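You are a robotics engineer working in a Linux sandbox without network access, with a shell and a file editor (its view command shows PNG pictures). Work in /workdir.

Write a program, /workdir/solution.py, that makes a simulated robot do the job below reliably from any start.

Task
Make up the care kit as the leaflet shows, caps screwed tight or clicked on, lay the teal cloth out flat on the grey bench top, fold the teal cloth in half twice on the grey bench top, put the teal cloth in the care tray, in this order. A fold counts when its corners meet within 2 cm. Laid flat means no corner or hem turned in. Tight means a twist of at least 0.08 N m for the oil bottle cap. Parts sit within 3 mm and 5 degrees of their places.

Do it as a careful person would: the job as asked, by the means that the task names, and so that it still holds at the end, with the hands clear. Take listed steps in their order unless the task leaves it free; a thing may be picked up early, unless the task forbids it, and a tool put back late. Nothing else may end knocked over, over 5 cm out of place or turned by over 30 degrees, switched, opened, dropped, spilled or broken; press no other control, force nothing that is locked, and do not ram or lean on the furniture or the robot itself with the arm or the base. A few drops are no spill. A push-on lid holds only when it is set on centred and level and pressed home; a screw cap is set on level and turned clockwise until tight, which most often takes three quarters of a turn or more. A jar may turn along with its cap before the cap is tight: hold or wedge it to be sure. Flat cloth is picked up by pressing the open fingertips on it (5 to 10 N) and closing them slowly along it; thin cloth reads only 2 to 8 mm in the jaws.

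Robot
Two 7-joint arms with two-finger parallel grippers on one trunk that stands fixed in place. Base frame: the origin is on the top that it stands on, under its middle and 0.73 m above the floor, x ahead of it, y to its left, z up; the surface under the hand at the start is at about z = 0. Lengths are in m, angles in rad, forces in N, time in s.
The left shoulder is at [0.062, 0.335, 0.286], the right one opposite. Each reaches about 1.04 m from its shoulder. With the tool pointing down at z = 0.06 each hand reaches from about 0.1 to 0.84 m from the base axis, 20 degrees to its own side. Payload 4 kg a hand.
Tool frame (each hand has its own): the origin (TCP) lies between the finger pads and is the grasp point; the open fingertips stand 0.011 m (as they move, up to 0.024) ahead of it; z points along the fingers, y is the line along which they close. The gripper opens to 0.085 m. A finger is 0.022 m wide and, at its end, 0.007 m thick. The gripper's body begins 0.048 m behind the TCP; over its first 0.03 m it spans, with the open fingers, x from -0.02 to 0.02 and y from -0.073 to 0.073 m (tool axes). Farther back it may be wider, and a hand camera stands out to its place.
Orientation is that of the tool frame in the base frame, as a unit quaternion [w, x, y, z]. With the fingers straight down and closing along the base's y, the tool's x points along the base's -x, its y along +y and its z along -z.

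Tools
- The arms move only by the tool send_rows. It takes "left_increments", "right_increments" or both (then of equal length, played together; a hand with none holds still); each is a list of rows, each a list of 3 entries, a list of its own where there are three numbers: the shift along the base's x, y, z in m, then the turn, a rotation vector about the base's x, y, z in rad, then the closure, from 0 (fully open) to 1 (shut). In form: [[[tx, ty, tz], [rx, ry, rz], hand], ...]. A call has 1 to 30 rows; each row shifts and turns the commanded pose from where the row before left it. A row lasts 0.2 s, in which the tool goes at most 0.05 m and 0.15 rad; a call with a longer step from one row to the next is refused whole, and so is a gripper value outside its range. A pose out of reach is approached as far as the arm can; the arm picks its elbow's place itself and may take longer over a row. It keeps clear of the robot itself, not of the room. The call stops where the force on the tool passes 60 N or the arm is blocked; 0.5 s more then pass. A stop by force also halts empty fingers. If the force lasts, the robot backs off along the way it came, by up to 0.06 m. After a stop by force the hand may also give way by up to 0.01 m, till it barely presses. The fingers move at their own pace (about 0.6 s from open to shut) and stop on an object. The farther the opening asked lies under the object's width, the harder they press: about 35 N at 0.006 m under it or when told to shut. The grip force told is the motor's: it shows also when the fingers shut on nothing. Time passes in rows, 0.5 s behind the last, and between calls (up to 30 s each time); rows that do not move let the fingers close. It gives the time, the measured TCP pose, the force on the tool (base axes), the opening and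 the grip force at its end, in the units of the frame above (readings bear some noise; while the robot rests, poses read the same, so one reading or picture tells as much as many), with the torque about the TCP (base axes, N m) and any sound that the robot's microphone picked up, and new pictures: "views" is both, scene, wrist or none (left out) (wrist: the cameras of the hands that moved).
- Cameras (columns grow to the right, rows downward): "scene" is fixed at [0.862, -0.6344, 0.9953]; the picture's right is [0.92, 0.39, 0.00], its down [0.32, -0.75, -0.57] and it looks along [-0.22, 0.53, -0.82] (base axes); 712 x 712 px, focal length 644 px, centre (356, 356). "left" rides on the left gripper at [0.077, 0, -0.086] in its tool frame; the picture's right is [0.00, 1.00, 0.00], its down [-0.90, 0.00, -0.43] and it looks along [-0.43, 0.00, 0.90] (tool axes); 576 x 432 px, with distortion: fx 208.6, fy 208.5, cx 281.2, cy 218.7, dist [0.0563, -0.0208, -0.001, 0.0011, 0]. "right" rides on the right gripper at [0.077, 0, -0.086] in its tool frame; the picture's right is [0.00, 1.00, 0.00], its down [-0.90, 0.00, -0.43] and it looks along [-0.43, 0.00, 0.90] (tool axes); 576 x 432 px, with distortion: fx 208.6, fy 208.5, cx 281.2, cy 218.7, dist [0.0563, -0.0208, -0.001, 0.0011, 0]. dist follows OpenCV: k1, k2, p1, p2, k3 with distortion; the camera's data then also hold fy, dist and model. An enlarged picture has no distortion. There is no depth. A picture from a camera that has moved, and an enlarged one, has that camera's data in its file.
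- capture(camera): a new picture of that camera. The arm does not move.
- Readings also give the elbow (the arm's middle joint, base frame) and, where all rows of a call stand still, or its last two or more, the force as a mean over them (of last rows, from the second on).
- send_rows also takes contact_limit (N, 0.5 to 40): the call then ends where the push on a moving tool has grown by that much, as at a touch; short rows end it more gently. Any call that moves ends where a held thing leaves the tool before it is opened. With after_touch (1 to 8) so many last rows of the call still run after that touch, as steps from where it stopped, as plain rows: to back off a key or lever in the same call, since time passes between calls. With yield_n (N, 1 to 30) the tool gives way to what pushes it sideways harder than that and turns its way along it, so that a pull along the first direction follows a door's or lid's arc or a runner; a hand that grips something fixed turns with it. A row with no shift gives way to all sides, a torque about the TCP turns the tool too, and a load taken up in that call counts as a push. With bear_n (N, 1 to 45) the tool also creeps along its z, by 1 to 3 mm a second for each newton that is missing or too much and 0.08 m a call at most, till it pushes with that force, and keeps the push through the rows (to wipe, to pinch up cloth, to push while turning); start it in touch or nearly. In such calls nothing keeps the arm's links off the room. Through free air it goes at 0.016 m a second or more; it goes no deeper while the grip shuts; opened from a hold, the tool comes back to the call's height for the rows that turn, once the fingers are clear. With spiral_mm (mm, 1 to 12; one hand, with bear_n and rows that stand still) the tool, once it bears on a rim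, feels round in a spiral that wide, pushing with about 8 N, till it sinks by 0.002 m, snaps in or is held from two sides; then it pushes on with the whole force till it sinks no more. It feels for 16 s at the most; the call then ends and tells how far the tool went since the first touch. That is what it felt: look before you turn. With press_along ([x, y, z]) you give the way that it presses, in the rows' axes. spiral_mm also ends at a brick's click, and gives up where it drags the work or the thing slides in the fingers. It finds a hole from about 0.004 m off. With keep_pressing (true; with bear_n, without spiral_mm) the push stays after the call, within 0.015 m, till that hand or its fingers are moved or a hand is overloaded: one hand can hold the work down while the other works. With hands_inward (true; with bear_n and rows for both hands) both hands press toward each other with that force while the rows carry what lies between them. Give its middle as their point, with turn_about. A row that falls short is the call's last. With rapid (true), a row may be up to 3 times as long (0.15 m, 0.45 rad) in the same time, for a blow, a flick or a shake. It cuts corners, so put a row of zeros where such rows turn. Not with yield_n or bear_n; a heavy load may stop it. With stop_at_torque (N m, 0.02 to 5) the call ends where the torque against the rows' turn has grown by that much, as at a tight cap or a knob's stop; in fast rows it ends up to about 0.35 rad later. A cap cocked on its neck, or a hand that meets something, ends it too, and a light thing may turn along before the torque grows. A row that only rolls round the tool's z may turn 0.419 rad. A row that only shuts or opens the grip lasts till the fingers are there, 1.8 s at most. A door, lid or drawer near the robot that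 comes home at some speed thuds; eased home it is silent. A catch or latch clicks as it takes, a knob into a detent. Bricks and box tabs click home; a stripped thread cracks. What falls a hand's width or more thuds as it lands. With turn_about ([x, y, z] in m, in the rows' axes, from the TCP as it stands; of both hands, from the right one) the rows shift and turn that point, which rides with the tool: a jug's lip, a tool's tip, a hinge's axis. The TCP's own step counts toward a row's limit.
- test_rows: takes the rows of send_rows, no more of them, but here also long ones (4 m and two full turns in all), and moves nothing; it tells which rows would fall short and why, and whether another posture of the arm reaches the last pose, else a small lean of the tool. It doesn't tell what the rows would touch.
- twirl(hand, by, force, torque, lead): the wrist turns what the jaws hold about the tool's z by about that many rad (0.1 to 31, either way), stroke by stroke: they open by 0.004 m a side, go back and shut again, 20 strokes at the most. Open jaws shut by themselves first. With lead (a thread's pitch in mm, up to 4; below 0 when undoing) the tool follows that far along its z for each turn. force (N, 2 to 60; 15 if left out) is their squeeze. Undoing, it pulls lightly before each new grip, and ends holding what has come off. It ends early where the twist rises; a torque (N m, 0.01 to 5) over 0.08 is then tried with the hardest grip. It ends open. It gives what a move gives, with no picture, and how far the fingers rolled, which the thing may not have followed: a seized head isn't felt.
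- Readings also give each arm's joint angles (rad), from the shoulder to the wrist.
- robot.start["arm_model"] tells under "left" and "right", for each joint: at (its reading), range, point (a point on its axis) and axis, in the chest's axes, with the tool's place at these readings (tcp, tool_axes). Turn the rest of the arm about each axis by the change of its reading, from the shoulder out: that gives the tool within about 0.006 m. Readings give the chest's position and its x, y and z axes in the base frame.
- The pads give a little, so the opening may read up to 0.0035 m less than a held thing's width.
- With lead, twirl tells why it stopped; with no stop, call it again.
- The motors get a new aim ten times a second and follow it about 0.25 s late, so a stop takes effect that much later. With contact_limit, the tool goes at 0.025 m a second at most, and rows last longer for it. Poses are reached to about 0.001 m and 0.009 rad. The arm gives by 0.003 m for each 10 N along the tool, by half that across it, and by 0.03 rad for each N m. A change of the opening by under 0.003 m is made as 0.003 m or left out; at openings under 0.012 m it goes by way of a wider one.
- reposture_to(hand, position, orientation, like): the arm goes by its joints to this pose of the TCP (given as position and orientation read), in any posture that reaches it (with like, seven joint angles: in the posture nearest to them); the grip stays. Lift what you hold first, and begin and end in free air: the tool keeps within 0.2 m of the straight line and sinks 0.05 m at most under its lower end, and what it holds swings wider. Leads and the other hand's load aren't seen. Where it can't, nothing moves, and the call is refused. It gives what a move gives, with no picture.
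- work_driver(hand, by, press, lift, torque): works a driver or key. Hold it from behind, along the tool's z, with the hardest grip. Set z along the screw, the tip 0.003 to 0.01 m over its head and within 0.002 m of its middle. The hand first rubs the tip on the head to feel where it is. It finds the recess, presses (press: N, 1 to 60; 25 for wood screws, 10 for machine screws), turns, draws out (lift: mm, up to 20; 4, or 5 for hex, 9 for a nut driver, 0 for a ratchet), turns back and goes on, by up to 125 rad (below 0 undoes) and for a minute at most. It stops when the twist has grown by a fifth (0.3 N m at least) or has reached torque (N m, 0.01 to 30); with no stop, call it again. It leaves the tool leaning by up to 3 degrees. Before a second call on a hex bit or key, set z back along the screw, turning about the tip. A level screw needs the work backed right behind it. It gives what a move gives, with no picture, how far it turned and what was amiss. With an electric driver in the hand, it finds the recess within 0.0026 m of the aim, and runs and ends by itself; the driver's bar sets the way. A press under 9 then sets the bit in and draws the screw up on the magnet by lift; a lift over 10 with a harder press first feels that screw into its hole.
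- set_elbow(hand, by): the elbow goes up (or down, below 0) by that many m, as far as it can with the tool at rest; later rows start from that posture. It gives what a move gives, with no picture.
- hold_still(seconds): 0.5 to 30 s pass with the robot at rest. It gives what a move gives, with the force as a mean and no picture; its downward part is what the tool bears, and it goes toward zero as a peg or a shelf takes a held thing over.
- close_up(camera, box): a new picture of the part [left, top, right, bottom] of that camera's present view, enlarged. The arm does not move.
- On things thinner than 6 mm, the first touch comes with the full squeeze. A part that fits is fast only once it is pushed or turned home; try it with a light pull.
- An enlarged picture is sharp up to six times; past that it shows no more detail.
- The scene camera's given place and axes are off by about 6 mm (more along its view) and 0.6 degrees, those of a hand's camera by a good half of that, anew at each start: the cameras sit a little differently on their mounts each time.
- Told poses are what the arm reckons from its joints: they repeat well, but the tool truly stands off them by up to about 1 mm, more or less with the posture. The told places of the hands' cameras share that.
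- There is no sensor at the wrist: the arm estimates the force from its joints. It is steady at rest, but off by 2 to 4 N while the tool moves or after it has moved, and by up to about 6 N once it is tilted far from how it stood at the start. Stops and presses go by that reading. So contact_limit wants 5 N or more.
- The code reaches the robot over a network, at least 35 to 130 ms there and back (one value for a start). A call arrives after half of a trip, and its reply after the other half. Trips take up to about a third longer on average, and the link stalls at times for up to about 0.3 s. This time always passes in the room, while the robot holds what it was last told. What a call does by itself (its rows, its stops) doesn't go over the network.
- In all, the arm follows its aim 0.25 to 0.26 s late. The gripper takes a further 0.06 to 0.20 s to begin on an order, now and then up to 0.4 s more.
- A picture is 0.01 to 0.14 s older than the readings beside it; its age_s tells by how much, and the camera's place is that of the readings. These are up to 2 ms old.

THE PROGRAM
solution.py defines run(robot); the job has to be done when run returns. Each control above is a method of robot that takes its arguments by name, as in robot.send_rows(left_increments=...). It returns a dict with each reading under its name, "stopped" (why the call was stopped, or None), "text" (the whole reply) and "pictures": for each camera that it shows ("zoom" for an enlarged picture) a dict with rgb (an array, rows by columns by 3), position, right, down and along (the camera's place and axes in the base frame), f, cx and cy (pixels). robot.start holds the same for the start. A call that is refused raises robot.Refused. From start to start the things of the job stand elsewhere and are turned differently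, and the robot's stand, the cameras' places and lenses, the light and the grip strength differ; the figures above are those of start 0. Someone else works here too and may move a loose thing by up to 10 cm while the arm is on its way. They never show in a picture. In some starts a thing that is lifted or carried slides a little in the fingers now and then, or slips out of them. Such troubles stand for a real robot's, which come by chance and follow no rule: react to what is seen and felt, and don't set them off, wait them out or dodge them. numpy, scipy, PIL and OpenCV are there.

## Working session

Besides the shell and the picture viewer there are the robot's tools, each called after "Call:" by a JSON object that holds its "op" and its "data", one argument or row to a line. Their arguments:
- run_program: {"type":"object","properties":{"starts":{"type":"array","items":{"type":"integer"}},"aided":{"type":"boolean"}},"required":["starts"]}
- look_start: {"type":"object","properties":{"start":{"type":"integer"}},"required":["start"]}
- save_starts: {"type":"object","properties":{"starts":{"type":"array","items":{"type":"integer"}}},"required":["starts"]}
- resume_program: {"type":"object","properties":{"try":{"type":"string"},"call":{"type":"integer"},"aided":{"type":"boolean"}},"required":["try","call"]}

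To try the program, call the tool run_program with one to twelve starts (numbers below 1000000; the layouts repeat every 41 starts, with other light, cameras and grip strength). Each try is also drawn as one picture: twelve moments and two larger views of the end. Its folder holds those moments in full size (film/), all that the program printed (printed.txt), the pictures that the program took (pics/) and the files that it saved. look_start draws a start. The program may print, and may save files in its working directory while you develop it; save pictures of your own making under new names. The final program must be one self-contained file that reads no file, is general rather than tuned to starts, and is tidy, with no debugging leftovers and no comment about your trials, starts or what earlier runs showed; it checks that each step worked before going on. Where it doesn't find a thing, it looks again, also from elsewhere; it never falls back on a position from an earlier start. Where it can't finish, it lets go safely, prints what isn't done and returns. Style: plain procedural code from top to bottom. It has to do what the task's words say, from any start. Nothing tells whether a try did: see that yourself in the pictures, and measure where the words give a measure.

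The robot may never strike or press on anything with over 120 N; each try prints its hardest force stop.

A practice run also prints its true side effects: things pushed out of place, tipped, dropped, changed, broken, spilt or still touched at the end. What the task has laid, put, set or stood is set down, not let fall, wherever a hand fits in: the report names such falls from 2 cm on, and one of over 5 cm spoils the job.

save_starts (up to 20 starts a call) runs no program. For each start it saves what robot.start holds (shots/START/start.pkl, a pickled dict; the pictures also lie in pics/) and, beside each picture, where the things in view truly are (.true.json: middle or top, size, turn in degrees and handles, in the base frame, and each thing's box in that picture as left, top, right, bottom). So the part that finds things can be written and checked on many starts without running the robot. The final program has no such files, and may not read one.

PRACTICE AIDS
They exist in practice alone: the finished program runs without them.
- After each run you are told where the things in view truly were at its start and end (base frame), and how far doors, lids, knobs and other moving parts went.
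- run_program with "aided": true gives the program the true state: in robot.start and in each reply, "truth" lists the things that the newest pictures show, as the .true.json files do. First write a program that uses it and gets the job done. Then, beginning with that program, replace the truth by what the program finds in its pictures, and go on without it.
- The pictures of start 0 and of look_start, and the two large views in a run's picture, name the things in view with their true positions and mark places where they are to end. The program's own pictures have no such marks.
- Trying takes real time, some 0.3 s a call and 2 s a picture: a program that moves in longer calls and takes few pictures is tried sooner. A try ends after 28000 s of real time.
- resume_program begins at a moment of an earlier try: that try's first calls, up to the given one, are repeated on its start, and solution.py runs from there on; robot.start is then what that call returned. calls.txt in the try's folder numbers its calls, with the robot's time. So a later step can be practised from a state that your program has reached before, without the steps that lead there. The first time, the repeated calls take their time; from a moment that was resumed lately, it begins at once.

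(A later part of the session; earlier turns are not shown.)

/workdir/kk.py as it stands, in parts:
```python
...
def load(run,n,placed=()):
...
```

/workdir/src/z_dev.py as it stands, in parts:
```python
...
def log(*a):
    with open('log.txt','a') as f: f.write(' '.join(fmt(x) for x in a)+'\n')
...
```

View /workdir/tmp/m.png

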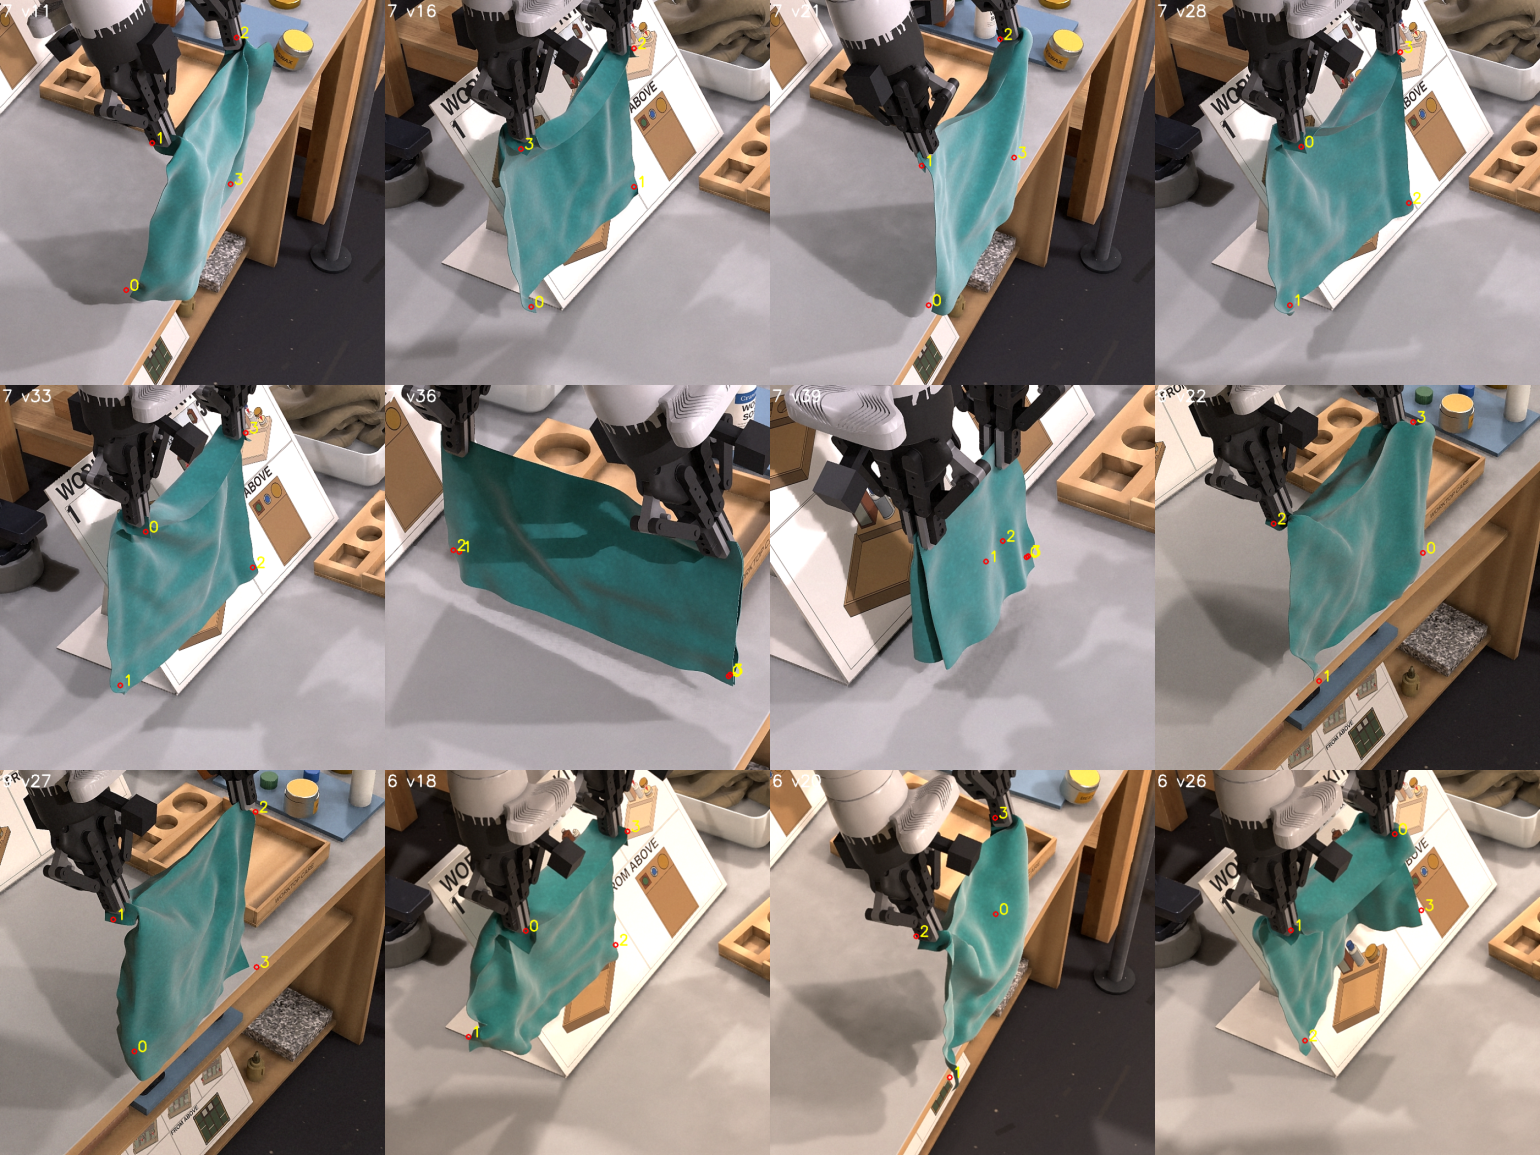

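```bash
cd /workdir && grep -v "snap\|test" runs/026_start2/log.txt | tail -32 | cut -c1-330 | head -16; python3 - <<'E'
import glob,re
# phases at which a hand was lost
import collections
for run in ('021','022','026'):
  for d in sorted(glob.glob('/workdir/runs/%s_*'%run)):
    L=[l for l in open(d+'/log.txt') if l.startswith(('  mv','GAPS','PUTDOWN','TRUTH','SPAN'))]
    for i,l in enumerate(L):
        if l.startswith('GAPS'):
            seq=[]
            for m in L[i+1:i+9]:
                if not m.startswith('  mv'):
                    if m.startswith('SPAN'): continue
                    break
                g=re.findall(r'\((\w) \d+ \[[^\]]*, ([\d.]+)\] e \[[^\]]*\] gap ([\d.]+) ([\d.]+)',m)
                if len(g)==2 and all(float(x[2])<0.02 for x in g): seq.append(g)
            if seq and run=='026':
                ok=[[float(x[3])>1.5 for x in g] for g in seq]
                if all(ok[0]) and not all(all(o) for o in ok) and float(seq[0][0][1])>0.1:
                    print(d[-10:],l.strip()[:60],' | '.join('z%.2f '%float(g[0][1])+','.join('%s/%s'%(x[2][2:],x[3]) for x in g) for g in seq))
E
```

```text
FLAT 0.036 0.6966 [0.2755, 0.2242, 0.2283, 0.2553] [0.0315, 0.0008, 0.0008, 0.001] 0.0412
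NOSTROKE 0
NOSTROKE 0
NOSTROKE 0
NOSTROKE 0
NOSTROKE 0
NOSTROKE 0
NOSTROKE 0
NOSTROKE 0
NOSTROKE 0
NOSTROKE 0
NOSTROKE 0
NOSTROKE 0
STROKE 0.0281 [92.0, -2.0, -178.0, 182.0] 0.1926 [-1.0, -0.0, -0.0]
TRUTH 2 hem A0.70 0.69 0.039 pairs [189.0, 213.0, 254.0, 270.0, 276.0, 363.0] ((0.491 -0.16 0.014) (0.673 -0.109 0.001) (0.757 0.087 0.006) (0.487 0.094 0.012))
  mv t=308.4 w=1390 (l 11 [0.4932, 0.0753, 0.0247] e [-1.0, -0.9, -0.5] gap 0.0399 0.0 F [0.5, 1.6, -0.6] q7 -0.548 ) (r 11 [0.5003, -0.1155, 0.0259] e [0.7, 0.8, 0.7] gap 0.0403 0.1 F [0.1, -0.7, 0.9] q7 -0.398 )
26_start15 GAPS (0.002 0.0033) (22.8 7.5) 0.04 7 z0.31 002/22.4,0024/22.2 | z0.31 0048/0.1,0024/23.0 | z0.32 002/0.1,0024/22.4
026_start2 GAPS (0.0027 0.0036) (14.6 5.9) 0.04 7 z0.32 0021/12.9,0027/3.9 | z0.32 0021/26.0,0032/5.4 | z0.32 0084/0.2,0021/0.1
026_start6 GAPS (0.0036 0.0019) (9.3 14.7) 0.04 7 z0.32 0029/2.0,0019/14.0 | z0.32 0019/24.4,0019/13.6 | z0.32 0019/0.1,0019/14.5
026_start6 GAPS (0.0019 0.0096) (10.3 16.4) 0.04 7 z0.31 0019/10.2,0089/14.8 | z0.32 0019/9.7,0029/0.0 | z0.32 0019/10.0,0029/0.2
026_start9 GAPS (0.0019 0.004) (17.2 12.6) 0.04 7 z0.32 0019/17.0,0032/6.0 | z0.32 0019/16.9,0024/0.1
```

```bash
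cd /workdir && grep -v "snap\|test\|NOSTR" runs/026_start2/log.txt | tail -17 | cut -c1-400 | head -10; echo; for s in 6 9 15; do grep -v "snap\|test\|NOSTR" runs/026_start$s/log.txt | grep -B5 PUTDOWN | cut -c1-330; done | tail -40; cat runs/026_start2/printed.txt | head
```

```text
  mv t=308.4 w=1390 (l 11 [0.4932, 0.0753, 0.0247] e [-1.0, -0.9, -0.5] gap 0.0399 0.0 F [0.5, 1.6, -0.6] q7 -0.548 ) (r 11 [0.5003, -0.1155, 0.0259] e [0.7, 0.8, 0.7] gap 0.0403 0.1 F [0.1, -0.7, 0.9] q7 -0.398 )
  mv t=312.3 w=1405 (l 8 [0.4948, 0.0696, 0.0256] e [0.6, -6.6, 0.4] gap 0.0023 13.7 F [1.3, -5.3, 6.9] q7 -0.553 ) (r 8 [0.5018, -0.1111, 0.028] e [2.2, 5.2, 2.8] gap 0.0061 17.9 F [0.6, 5.4, 6.4] q7 -0.389 )
  mv t=314.6 w=1417 (l 2 [0.4928, 0.071, 0.034] e [-2.0, 1.4, -5.6] gap 0.0027 14.6 F [1.7, -5.3, -0.5] q7 -0.552 ) (r 2 [0.4991, -0.1116, 0.0382] e [-2.7, -0.5, -3.8] gap 0.0036 5.9 F [-0.8, 5.8, 0.6] q7 -0.393 )
GAPS (0.0027 0.0036) (14.6 5.9) 0.04 7
  mv t=318.5 w=1434 (l 12 [0.5894, 0.0587, 0.3171] e [1.0, 3.6, 0.5] gap 0.0021 12.9 F [0.2, -1.1, -0.7] q7 -0.463 ) (r 12 [0.5909, -0.1179, 0.3165] e [1.0, -3.6, 0.5] gap 0.0027 3.9 F [-0.5, 2.1, 1.3] q7 -0.365 )
  mv t=320.0 w=1441 (l 31 [0.5889, 0.0603, 0.3176] e [-0.5, -58.3, 0.5] gap 0.0021 26.0 F [0.9, -3.5, -1.5] q7 -0.459 OFF) (r 31 [0.5897, -0.1193, 0.317] e [-1.2, 58.5, 0.5] gap 0.0032 5.4 F [-0.2, 5.7, 0.0] q7 -0.356 OFF) stopped in row 5 (right hand): the force on the tool changed by as much as was asked; the commanded pose now lies on the row's line, as far along as the tool got
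SPAN 0.1686 0.3 0.1709 [0.9, -3.5, -1.5] [-0.2, 5.7, 0.0]
  mv t=322.0 w=1451 (l 10 [0.7232, 0.0622, 0.3177] e [-0.1, 2.8, -0.3] gap 0.0084 0.2 F [0.5, 1.3, -2.6] q7 -0.389 ) (r 10 [0.7261, -0.1205, 0.3166] e [1.7, -2.3, -1.6] gap 0.0021 0.1 F [0.0, -0.3, 1.9] q7 -0.295 ) stopped in row 8 (right hand): the held thing left the tool; the commanded pose is now the measured one
PUTDOWN False
  mv t=325.7 w=1461 (l 12 [0.4158, 0.055, 0.0406] e [0.8, -0.5, 0.6] gap 0.0013 0.0 F [-1.0, 1.4, -0.2] q7 -0.656 ) (r 12 [0.4155, -0.1161, 0.0398] e [0.5, -0.6, -0.2] gap 0.0021 0.1 F [1.1, -0.3, -0.2] q7 -0.503 )

--
GAPS (0.0019 0.0096) (10.3 16.4) 0.04 7
  mv t=152.7 w=838 (l 18 [0.5038, 0.0497, 0.3147] e [-2.3, 0.2, -1.3] gap 0.0019 10.2 F [-0.7, -1.2, -1.0] q7 -1.031 ) (r 18 [0.5088, -0.1346, 0.318] e [2.7, -1.1, 2.0] gap 0.0089 14.8 F [1.2, 2.2, -0.3] q7 -0.3 )
  mv t=154.4 w=845 (l 29 [0.5044, 0.0614, 0.3152] e [0.6, -45.9, 0.5] gap 0.0019 9.7 F [0.0, 0.2, -0.2] q7 -1.018 OFF) (r 29 [0.5086, -0.1467, 0.318] e [-0.2, 45.5, 0.0] gap 0.0029 0.0 F [2.0, 1.8, -0.1] q7 -0.278 OFF) stopped in row 7 (right hand): the held thing left the tool; the commanded pose is now the measured one
SPAN 0.183 0.3 0.2085 [0.0, 0.2, -0.2] [2.0, 1.8, -0.1]
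  mv t=157.2 w=856 (l 11 [0.363, 0.0618, 0.3152] e [-0.0, -0.5, -0.8] gap 0.0019 10.0 F [0.4, 1.2, -1.2] q7 -1.234 ) (r 11 [0.3631, -0.1464, 0.316] e [0.1, -0.1, 0.0] gap 0.0029 0.2 F [1.0, 2.0, 0.1] q7 -0.504 )
PUTDOWN False
--
  mv t=351.7 w=1521 (l 3 [0.6529, 0.0954, 0.0254] e [0.0, 0.0, 0.0] gap 0.0036 9.0 F [1.1, -3.1, 6.9] q7 -0.833 ) (r 3 [0.6705, -0.1265, 0.0251] e [0.0, 0.0, 0.0] gap 0.0089 3.4 F [0.2, 3.8, 6.5] q7 -0.483 )
  mv t=352.9 w=1525 (l 3 [0.6529, 0.0954, 0.0254] e [0.0, 0.0, 0.0] gap 0.0036 8.7 F [1.2, -3.0, 6.9] q7 -0.833 ) (r 3 [0.6705, -0.1264, 0.0251] e [0.0, 0.1, 0.0] gap 0.0089 3.8 F [-0.3, 3.5, 7.9] q7 -0.485 )
  mv t=355.2 w=1532 (l 2 [0.651, 0.0958, 0.0324] e [-1.9, 0.4, -7.0] gap 0.0032 7.6 F [0.9, -4.0, -1.6] q7 -0.827 ) (r 2 [0.6677, -0.1262, 0.032] e [-2.8, 0.2, -7.1] gap 0.0084 2.4 F [1.6, 5.6, -0.6] q7 -0.482 )
GAPS (0.0032 0.0084) (7.6 2.4) 0.04 7
  mv t=356.7 w=1537 (l 14 [0.6542, 0.0843, 0.1225] e [148.1, 29.8, -193.5] gap 0.0029 2.3 F [0.5, 0.6, -1.3] q7 -0.791 OFF) (r 14 [0.6685, -0.116, 0.1234] e [162.4, 22.5, -192.6] gap 0.0012 0.0 F [1.5, 1.2, -0.2] q7 -0.464 OFF) stopped in row 4 (right hand): the held thing left the tool; the commanded pose is now the measured on
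PUTDOWN False
  mv t=159.8 w=959 (l 8 [0.6131, 0.0488, 0.0258] e [0.5, -5.4, 0.6] gap 0.0019 17.7 F [-0.8, -3.4, 7.3] q7 -0.609 ) (r 8 [0.603, -0.1586, 0.029] e [1.4, 4.5, 3.8] gap 0.0051 16.6 F [0.5, 6.6, 9.0] q7 -0.019 )
  mv t=161.7 w=968 (l 2 [0.611, 0.0496, 0.0352] e [-2.1, 0.8, -4.6] gap 0.0019 17.2 F [-0.1, -4.1, 0.3] q7 -0.607 ) (r 2 [0.6014, -0.1583, 0.0384] e [-1.6, 0.3, -4.6] gap 0.004 12.6 F [0.5, 5.0, 3.0] q7 -0.028 )
GAPS (0.0019 0.004) (17.2 12.6) 0.04 7
  mv t=165.6 w=990 (l 13 [0.5083, 0.0714, 0.3159] e [2.2, 4.9, -0.1] gap 0.0019 17.0 F [0.0, -2.2, 0.0] q7 -0.674 ) (r 13 [0.5065, -0.1312, 0.3161] e [0.4, -4.7, 0.1] gap 0.0032 6.0 F [0.8, 3.8, 1.9] q7 -0.244 )
  mv t=167.7 w=1001 (l 11 [0.3629, 0.0669, 0.3164] e [-0.1, 0.4, 0.4] gap 0.0019 16.9 F [0.7, 1.0, -0.4] q7 -0.831 ) (r 11 [0.3625, -0.1259, 0.3157] e [-0.5, 0.6, -0.3] gap 0.0024 0.1 F [1.5, 0.7, 1.6] q7 -0.508 ) stopped in row 8 (right hand): the held thing left the tool; the commanded pose is now the measured one
PUTDOWN False
  mv t=67.8 w=337 (l 12 [0.5693, -0.0611, 0.0264] e [-0.8, -0.5, 1.2] gap 0.0405 0.1 F [-2.5, -1.6, 0.8] q7 -1.274 ) (r 12 [0.6823, -0.2044, 0.0266] e [-0.5, -0.0, 1.4] gap 0.0396 0.3 F [-0.3, 0.1, -0.2] q7 -0.744 )
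  mv t=71.0 w=359 (l 8 [0.5718, -0.0621, 0.0259] e [1.7, -1.5, 0.7] gap 0.004 7.1 F [-0.7, -0.6, 5.9] q7 -1.267 ) (r 8 [0.6853, -0.2028, 0.0278] e [2.5, 1.6, 2.6] gap 0.0099 21.6 F [1.3, 0.8, 6.9] q7 -0.735 )
  mv t=73.4 w=378 (l 2 [0.57, -0.0613, 0.0337] e [-1.8, 0.8, -6.2] gap 0.002 22.4 F [-0.6, -0.7, -1.9] q7 -1.269 ) (r 2 [0.683, -0.2045, 0.0365] e [-2.3, -1.7, -5.3] gap 0.002 23.1 F [0.0, 0.7, -0.6] q7 -0.742 )
GAPS (0.002 0.002) (22.4 23.1) 0.04 7
  mv t=77.2 w=411 (l 15 [0.5878, 0.0569, 0.317] e [-0.6, 1.0, 0.4] gap 0.002 22.6 F [-0.2, -2.0, -0.7] q7 -0.499 ) (r 15 [0.589, -0.1147, 0.3155] e [-0.9, 0.4, -0.5] gap 0.0011 0.0 F [0.6, 0.9, -1.2] q7 -1.637 ) stopped in row 15 (right hand): the held thing left the tool; the commanded pose is now the measured one
PUTDOWN False
--
  mv t=223.3 w=1080 (l 3 [0.6336, -0.069, 0.0269] e [0.0, 0.0, 0.0] gap 0.0068 15.4 F [-6.9, -3.3, 7.7] q7 0.731 ) (r 3 [0.4306, -0.1101, 0.0257] e [0.1, -0.1, -0.1] gap 0.0048 9.4 F [6.8, 1.3, 8.3] q7 -1.426 )
  mv t=224.6 w=1084 (l 3 [0.6335, -0.0687, 0.0272] e [-0.1, 0.3, 0.3] gap 0.0064 14.9 F [-7.1, -2.1, 7.7] q7 0.731 ) (r 3 [0.4305, -0.1101, 0.0258] e [-0.1, 0.0, 0.1] gap 0.0048 9.2 F [7.1, 1.7, 6.2] q7 -1.426 )
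  mv t=227.0 w=1093 (l 2 [0.6304, -0.0681, 0.0351] e [-3.1, 0.6, -6.1] gap 0.002 23.1 F [-7.7, -1.3, -1.7] q7 0.735 ) (r 2 [0.4301, -0.1107, 0.0357] e [-0.4, -0.6, -4.1] gap 0.0044 7.8 F [8.1, 1.8, -1.3] q7 -1.436 )
GAPS (0.002 0.0044) (23.1 7.8) 0.052 7
  mv t=228.8 w=1100 (l 19 [0.6185, -0.0652, 0.1718] e [112.4, -119.7, -144.2] gap 0.002 22.5 F [0.7, -2.1, 1.0] q7 0.707 OFF) (r 19 [0.4402, -0.1057, 0.1631] e [-65.9, 8.8, -152.9] gap 0.0011 0.1 F [-0.3, 1.0, -0.4] q7 -1.581 OFF) stopped in row 6 (right hand): the held thing left the tool; the commanded pose is now the measured
PUTDOWN False
--
GAPS (0.002 0.0033) (22.8 7.5) 0.04 7
  mv t=284.3 w=1292 (l 14 [0.5864, 0.0476, 0.3149] e [-2.0, -0.7, -1.7] gap 0.002 22.4 F [-1.2, -8.4, -0.5] q7 -0.478 ) (r 14 [0.5882, -0.1069, 0.31] e [-1.7, 0.6, -6.0] gap 0.0024 22.2 F [0.1, 8.5, -1.5] q7 -0.52 )
  mv t=285.6 w=1297 (l 37 [0.5862, 0.0473, 0.3148] e [-0.6, -59.8, -0.4] gap 0.0048 0.1 F [-1.4, -2.8, -0.5] q7 -0.482 OFF) (r 37 [0.5885, -0.1062, 0.3101] e [-0.0, 60.1, -1.0] gap 0.0024 23.0 F [-0.4, 2.2, -1.7] q7 -0.524 OFF) stopped in row 3 (right hand): the force on the tool changed by as much as was asked; the commanded po
SPAN 0.155 0.3 0.1528 [-1.4, -2.8, -0.5] [-0.4, 2.2, -1.7]
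  mv t=288.2 w=1307 (l 10 [0.7251, 0.052, 0.3181] e [1.8, 1.5, 0.1] gap 0.002 0.1 F [-2.0, -0.8, 0.3] q7 -0.391 ) (r 10 [0.726, -0.1106, 0.3189] e [1.5, -1.4, 0.7] gap 0.0024 22.4 F [0.5, 1.9, -1.0] q7 -0.45 )
PUTDOWN False
FAILED the cloth would not lie flat
Traceback (most recent call last):
  File "solution.py", line 1751, in run
    P=open_cloth()
  File "solution.py", line 1619, in open_cloth
    raise Failed("the cloth would not lie flat")
<run_path>.Failed: the cloth would not lie flat

During handling of the above exception, another exception occurred:
```

```bash
cd /workdir && python3 - <<'E'
import glob,json,re,collections
seen=set()
for s in range(30):
    for f in glob.glob(f'shots/{s}/pics/*scene*.true.json')[:1]:
        T=json.load(open(f)); T=T if isinstance(T,list) else T.get('things',T)
        for t in T:
            if t['name']=='grey bench top': seen.add((tuple(t['top']),tuple(t['size']),t['yaw']))
print(seen)
c=collections.Counter()
for f in glob.glob('runs/02[12]_*/log.txt'):
    for l in open(f):
        if l.startswith('  mv'):
            for z,g,q in re.findall(r'\(\w \d+ \[[^\]]*, ([\d.]+)\] e \[[^\]]*\] gap ([-\d.]+) ([\d.]+)',l):
                if float(z)>0.12 and float(g)<0.02: c[(round(float(g),4),int(float(q)//10*10))]+=1
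print(sorted(c.items()))
E
grep -n "def holds" -A3 tmp/src_019/*.py; sed -n 118,305p src/b_things.py | grep -n "def " ; grep -n "def find_tray" -A32 src/b_things.py; grep -n "def in_compartment" -A5 src/*.py
```

```text
{((0.34, 0.113, 0.0), (1.185, 0.78), 90.0), ((0.34, 0.163, 0.0), (1.185, 0.78), 90.0), ((0.34, 0.162, 0.0), (1.185, 0.78), 90.0), ((0.34, 0.112, 0.0), (1.185, 0.78), 90.0)}
[]
tmp/src_019/c_cloth.py:120:def holds(h):
tmp/src_019/c_cloth.py-121-    return 0.0007 < S[h]["gap"] < 0.03
tmp/src_019/c_cloth.py-122-
tmp/src_019/c_cloth.py-123-
3:def rectangle(views, name, z):
17:def fit_tray(c, R, views, mount=None):
21:def keep_tray(c, R, seen, mount, camera="left"):
32:def find_tray(views, mount=None):
45:def seat_of(name):
52:def likely_places(views, name, count):
76:def yellowness(v):
80:def colour_fit(name, c, R, views):
93:def fit_part(name, c, R, views, reaches, loose=(0.01, 0.01, 0.01, 0.3, 0.3, 0.4), above=-1.0):
100:def in_compartment(p):
105:def settled(name, c, R, views):
114:def colours_on(name, points, normals, v):
123:def right_way_round(name, c, R, views):
150:def search_for(name, views):
174:def find_part(name, views):
149:def find_tray(views, mount=None):
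150-    """Fits the tray's outline to its colour, then its edges; with mount, the camera's place on the hand too."""
151-    rough = rectangle(views, "tray", 0.025)
152-    if rough is None:
153-        return False
154-    tries = []
155-    for k in range(4):
156-        c, R, _, moved = fit(lambda c, R, v: silhouette(TRAY_PIECES, c, R, v), rough[0], rot(EZ * (rough[1] + k * np.pi / 2)), views,
157-                             (0.02, 0.012, 0.006, 0.004), (0.02, 0.02, 0.001, 1e-4, 1e-4, 0.1), lambda v: 30 * tinted(v, "tray"), mount)
158-        tries.append(fit_tray(at(c, 0), R, views, moved))
159-    return keep_tray(*max(tries, key=lambda t: t[2]))
160-
161-
162-def seat_of(name):
163-    """The pose of a part in its place."""
164-    c, R = S["tray"]
165-    base = CLOSES.get(name, name)
166-    return c + R @ POCKET[base] + EZ * (HEIGHT[base] - SUNK[name] if name in CLOSES else 0), R
167-
168-
169-def likely_places(views, name, count):
170-    """The places where the views agree best on a patch of the part's colour."""
171-    middle = min(0.38, np.mean([v["p"][1] for v in views]))
172-    points = np.stack(np.meshgrid(np.arange(0.345, 0.765, 0.005), np.arange(-0.38, 0.38, 0.005) + middle,
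173-                                  np.arange(0.01, 0.125, 0.008), indexing="ij"), -1).reshape(-1, 3)
174-    votes, voters = np.zeros(len(points)), np.zeros(len(points))
175-    for v in views:
176-        mask = tinted(v, name)
177-        for other, (c, R) in S["things"].items():
178-            if other != name:
179-                cv2.fillConvexPoly(mask, hull_in(v, c + np.vstack(PIECES[other]) @ R.T)[1].round().astype(np.int32), 0)
180-        size = 0.5 * RADIUS[name] * v["f"] / (v["p"][2] - 0.03)
181-        uv = project(v, points)
src/b_things.py:217:def in_compartment(p):
src/b_things.py-218-    q = (p - S["tray"][0]) @ S["tray"][1]
src/b_things.py-219-    return abs(q[0]) < 0.093 and -0.129 < q[1] < 0.059
src/b_things.py-220-
src/b_things.py-221-
src/b_things.py-222-def settled(name, c, R, views):
```

```bash
cd /workdir && grep "  mv" runs/022_start0/log.txt | sed -n 14,18p | cut -c1-250; python3 - <<'E'
import glob,re,collections
c=collections.Counter()
for f in glob.glob('runs/02[12]_*/log.txt'):
    for l in open(f):
        if l.startswith('  mv'):
            for z,g in re.findall(r'\(\w \d+ \[[^\]]*, ([\d.]+)\] e \[[^\]]*\] gap ([-\d.]+)',l):
                if float(z)>0.12 and float(g)<0.02: c[round(float(g),4)]+=1
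print(sorted(c.items()))
E
sed -n 118,148p src/b_things.py
```

```text
  mv t=50.3 w=338 (l 10 [0.761, 0.0589, 0.314] e [-0.1, 0.0, -0.6] gap 0.0022 F [0.8, -1.7, 0.1] q7 -0.949 ) (r 10 [0.7635, -0.1969, 0.319] e [0.1, -0.8, 0.6] gap 0.004 F [-3.9, 1.9, -1.4] q7 0.066 )
  mv t=54.6 w=380 (l 14 [0.4554, 0.0497, 0.027] e [0.4, 0.4, -1.0] gap 0.0022 F [1.0, 0.2, -0.7] q7 -1.04 ) (r 14 [0.456, -0.1901, 0.0311] e [1.0, -0.8, 3.1] gap 0.004 F [1.5, -0.5, 5.9] q7 0.183 )
  mv t=56.5 w=393 (l 7 [0.4318, 0.0731, 0.0216] e [0.2, 0.5, -5.4] gap 0.0526 F [1.2, -0.8, 0.0] q7 -0.997 ) (r 7 [0.4565, -0.223, 0.0283] e [-0.9, 0.1, -2.8] gap 0.0518 F [-1.2, 1.8, -0.3] q7 0.248 )
  mv t=58.3 w=399 (l 5 [0.4316, 0.1233, 0.2124] e [-0.2, 0.2, 0.8] gap 0.0526 F [1.3, -0.3, -1.1] q7 -1.08 ) (r 5 [0.4562, -0.2731, 0.219] e [-0.3, -0.1, 0.7] gap 0.0515 F [-2.6, 0.6, -1.2] q7 0.12 )
  mv t=60.7 w=403 (l 7 [0.5207, -0.0297, 0.3443] e [-0.3, 0.3, 0.3] gap 0.0853 F [1.2, -0.4, -1.5] q7 -0.574 ) (r 7 [0.42, -0.4513, 0.2813] e [0.0, -1.3, 1.3] gap 0.0853 F [-1.0, 1.1, -0.4] q7 0.522 )
[(0.0, 48), (0.0003, 1), (0.0008, 1), (0.0009, 2), (0.0011, 6), (0.0012, 3), (0.0013, 4), (0.0014, 19), (0.0015, 39), (0.0016, 21), (0.0017, 21), (0.0019, 102), (0.002, 136), (0.0021, 36), (0.0022, 19), (0.0023, 20), (0.0024, 83), (0.0025, 47), (0.0027, 10), (0.0028, 23), (0.0029, 48), (0.0031, 17), (0.0032, 36), (0.0033, 21), (0.0035, 25), (0.0036, 27), (0.0039, 4), (0.004, 18), (0.0043, 2), (0.0044, 16), (0.0048, 1), (0.0056, 2), (0.0059, 1), (0.006, 7), (0.0061, 3), (0.0063, 1), (0.0064, 1), (0.0068, 3), (0.0075, 4), (0.0076, 3), (0.008, 2), (0.0081, 1), (0.0083, 3), (0.0093, 3), (0.0096, 1), (0.0099, 5), (0.0112, 2), (0.0115, 2)]


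def rectangle(views, name, z):
    """The middle of the largest patch of a colour at the height z, and the heading of its long sides."""
    plans = [plan_view(v, vec(0.55, 0.35, 0), 0.42, z, 0.002, tinted(v, name)) for v in views]
    share = sum(flat for flat, _ in plans) / np.maximum(sum(seen * 1.0 for _, seen in plans), 1)
    mask = cv2.morphologyEx((share > 0.55).astype(np.uint8), cv2.MORPH_OPEN, np.ones((3, 3), np.uint8))
    mask[:100], mask[310:] = 0, 0
    mask = cv2.morphologyEx(mask, cv2.MORPH_CLOSE, np.ones((9, 9), np.uint8))
    contours, _ = cv2.findContours(mask, cv2.RETR_EXTERNAL, cv2.CHAIN_APPROX_NONE)
    if not contours:
        return None
    middle, (a, b), angle = cv2.minAreaRect(np.ascontiguousarray(max(contours, key=cv2.contourArea)[..., ::-1]))
    return vec(0.131, -0.069, 0) + 0.002 * at(middle, 0), np.radians(angle + 90 * (b > a))


def fit_tray(c, R, views, mount=None):
    return fit(tray_edges, c, R, views, (0.004, 0.003, 0.002, 0.002, 0.001, 0.0005), (0.02, 0.02, 0.001, 1e-4, 1e-4, 0.1), mount=mount)


def keep_tray(c, R, seen, mount, camera="left"):
    """Takes a fit of the tray as its place if enough of its edges were seen."""
    trace("TRAY", c, bearing(R[:, 0]), seen, mount)
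    if seen > 0.5:
        S["tray"] = c, rot(EZ * bearing(R[:, 0]))
        S["things"].update({name: seat_of(name) for name in S["placed"]})
        if mount is not None:
            S[camera]["mount"] = mount
    return seen > 0.5
```

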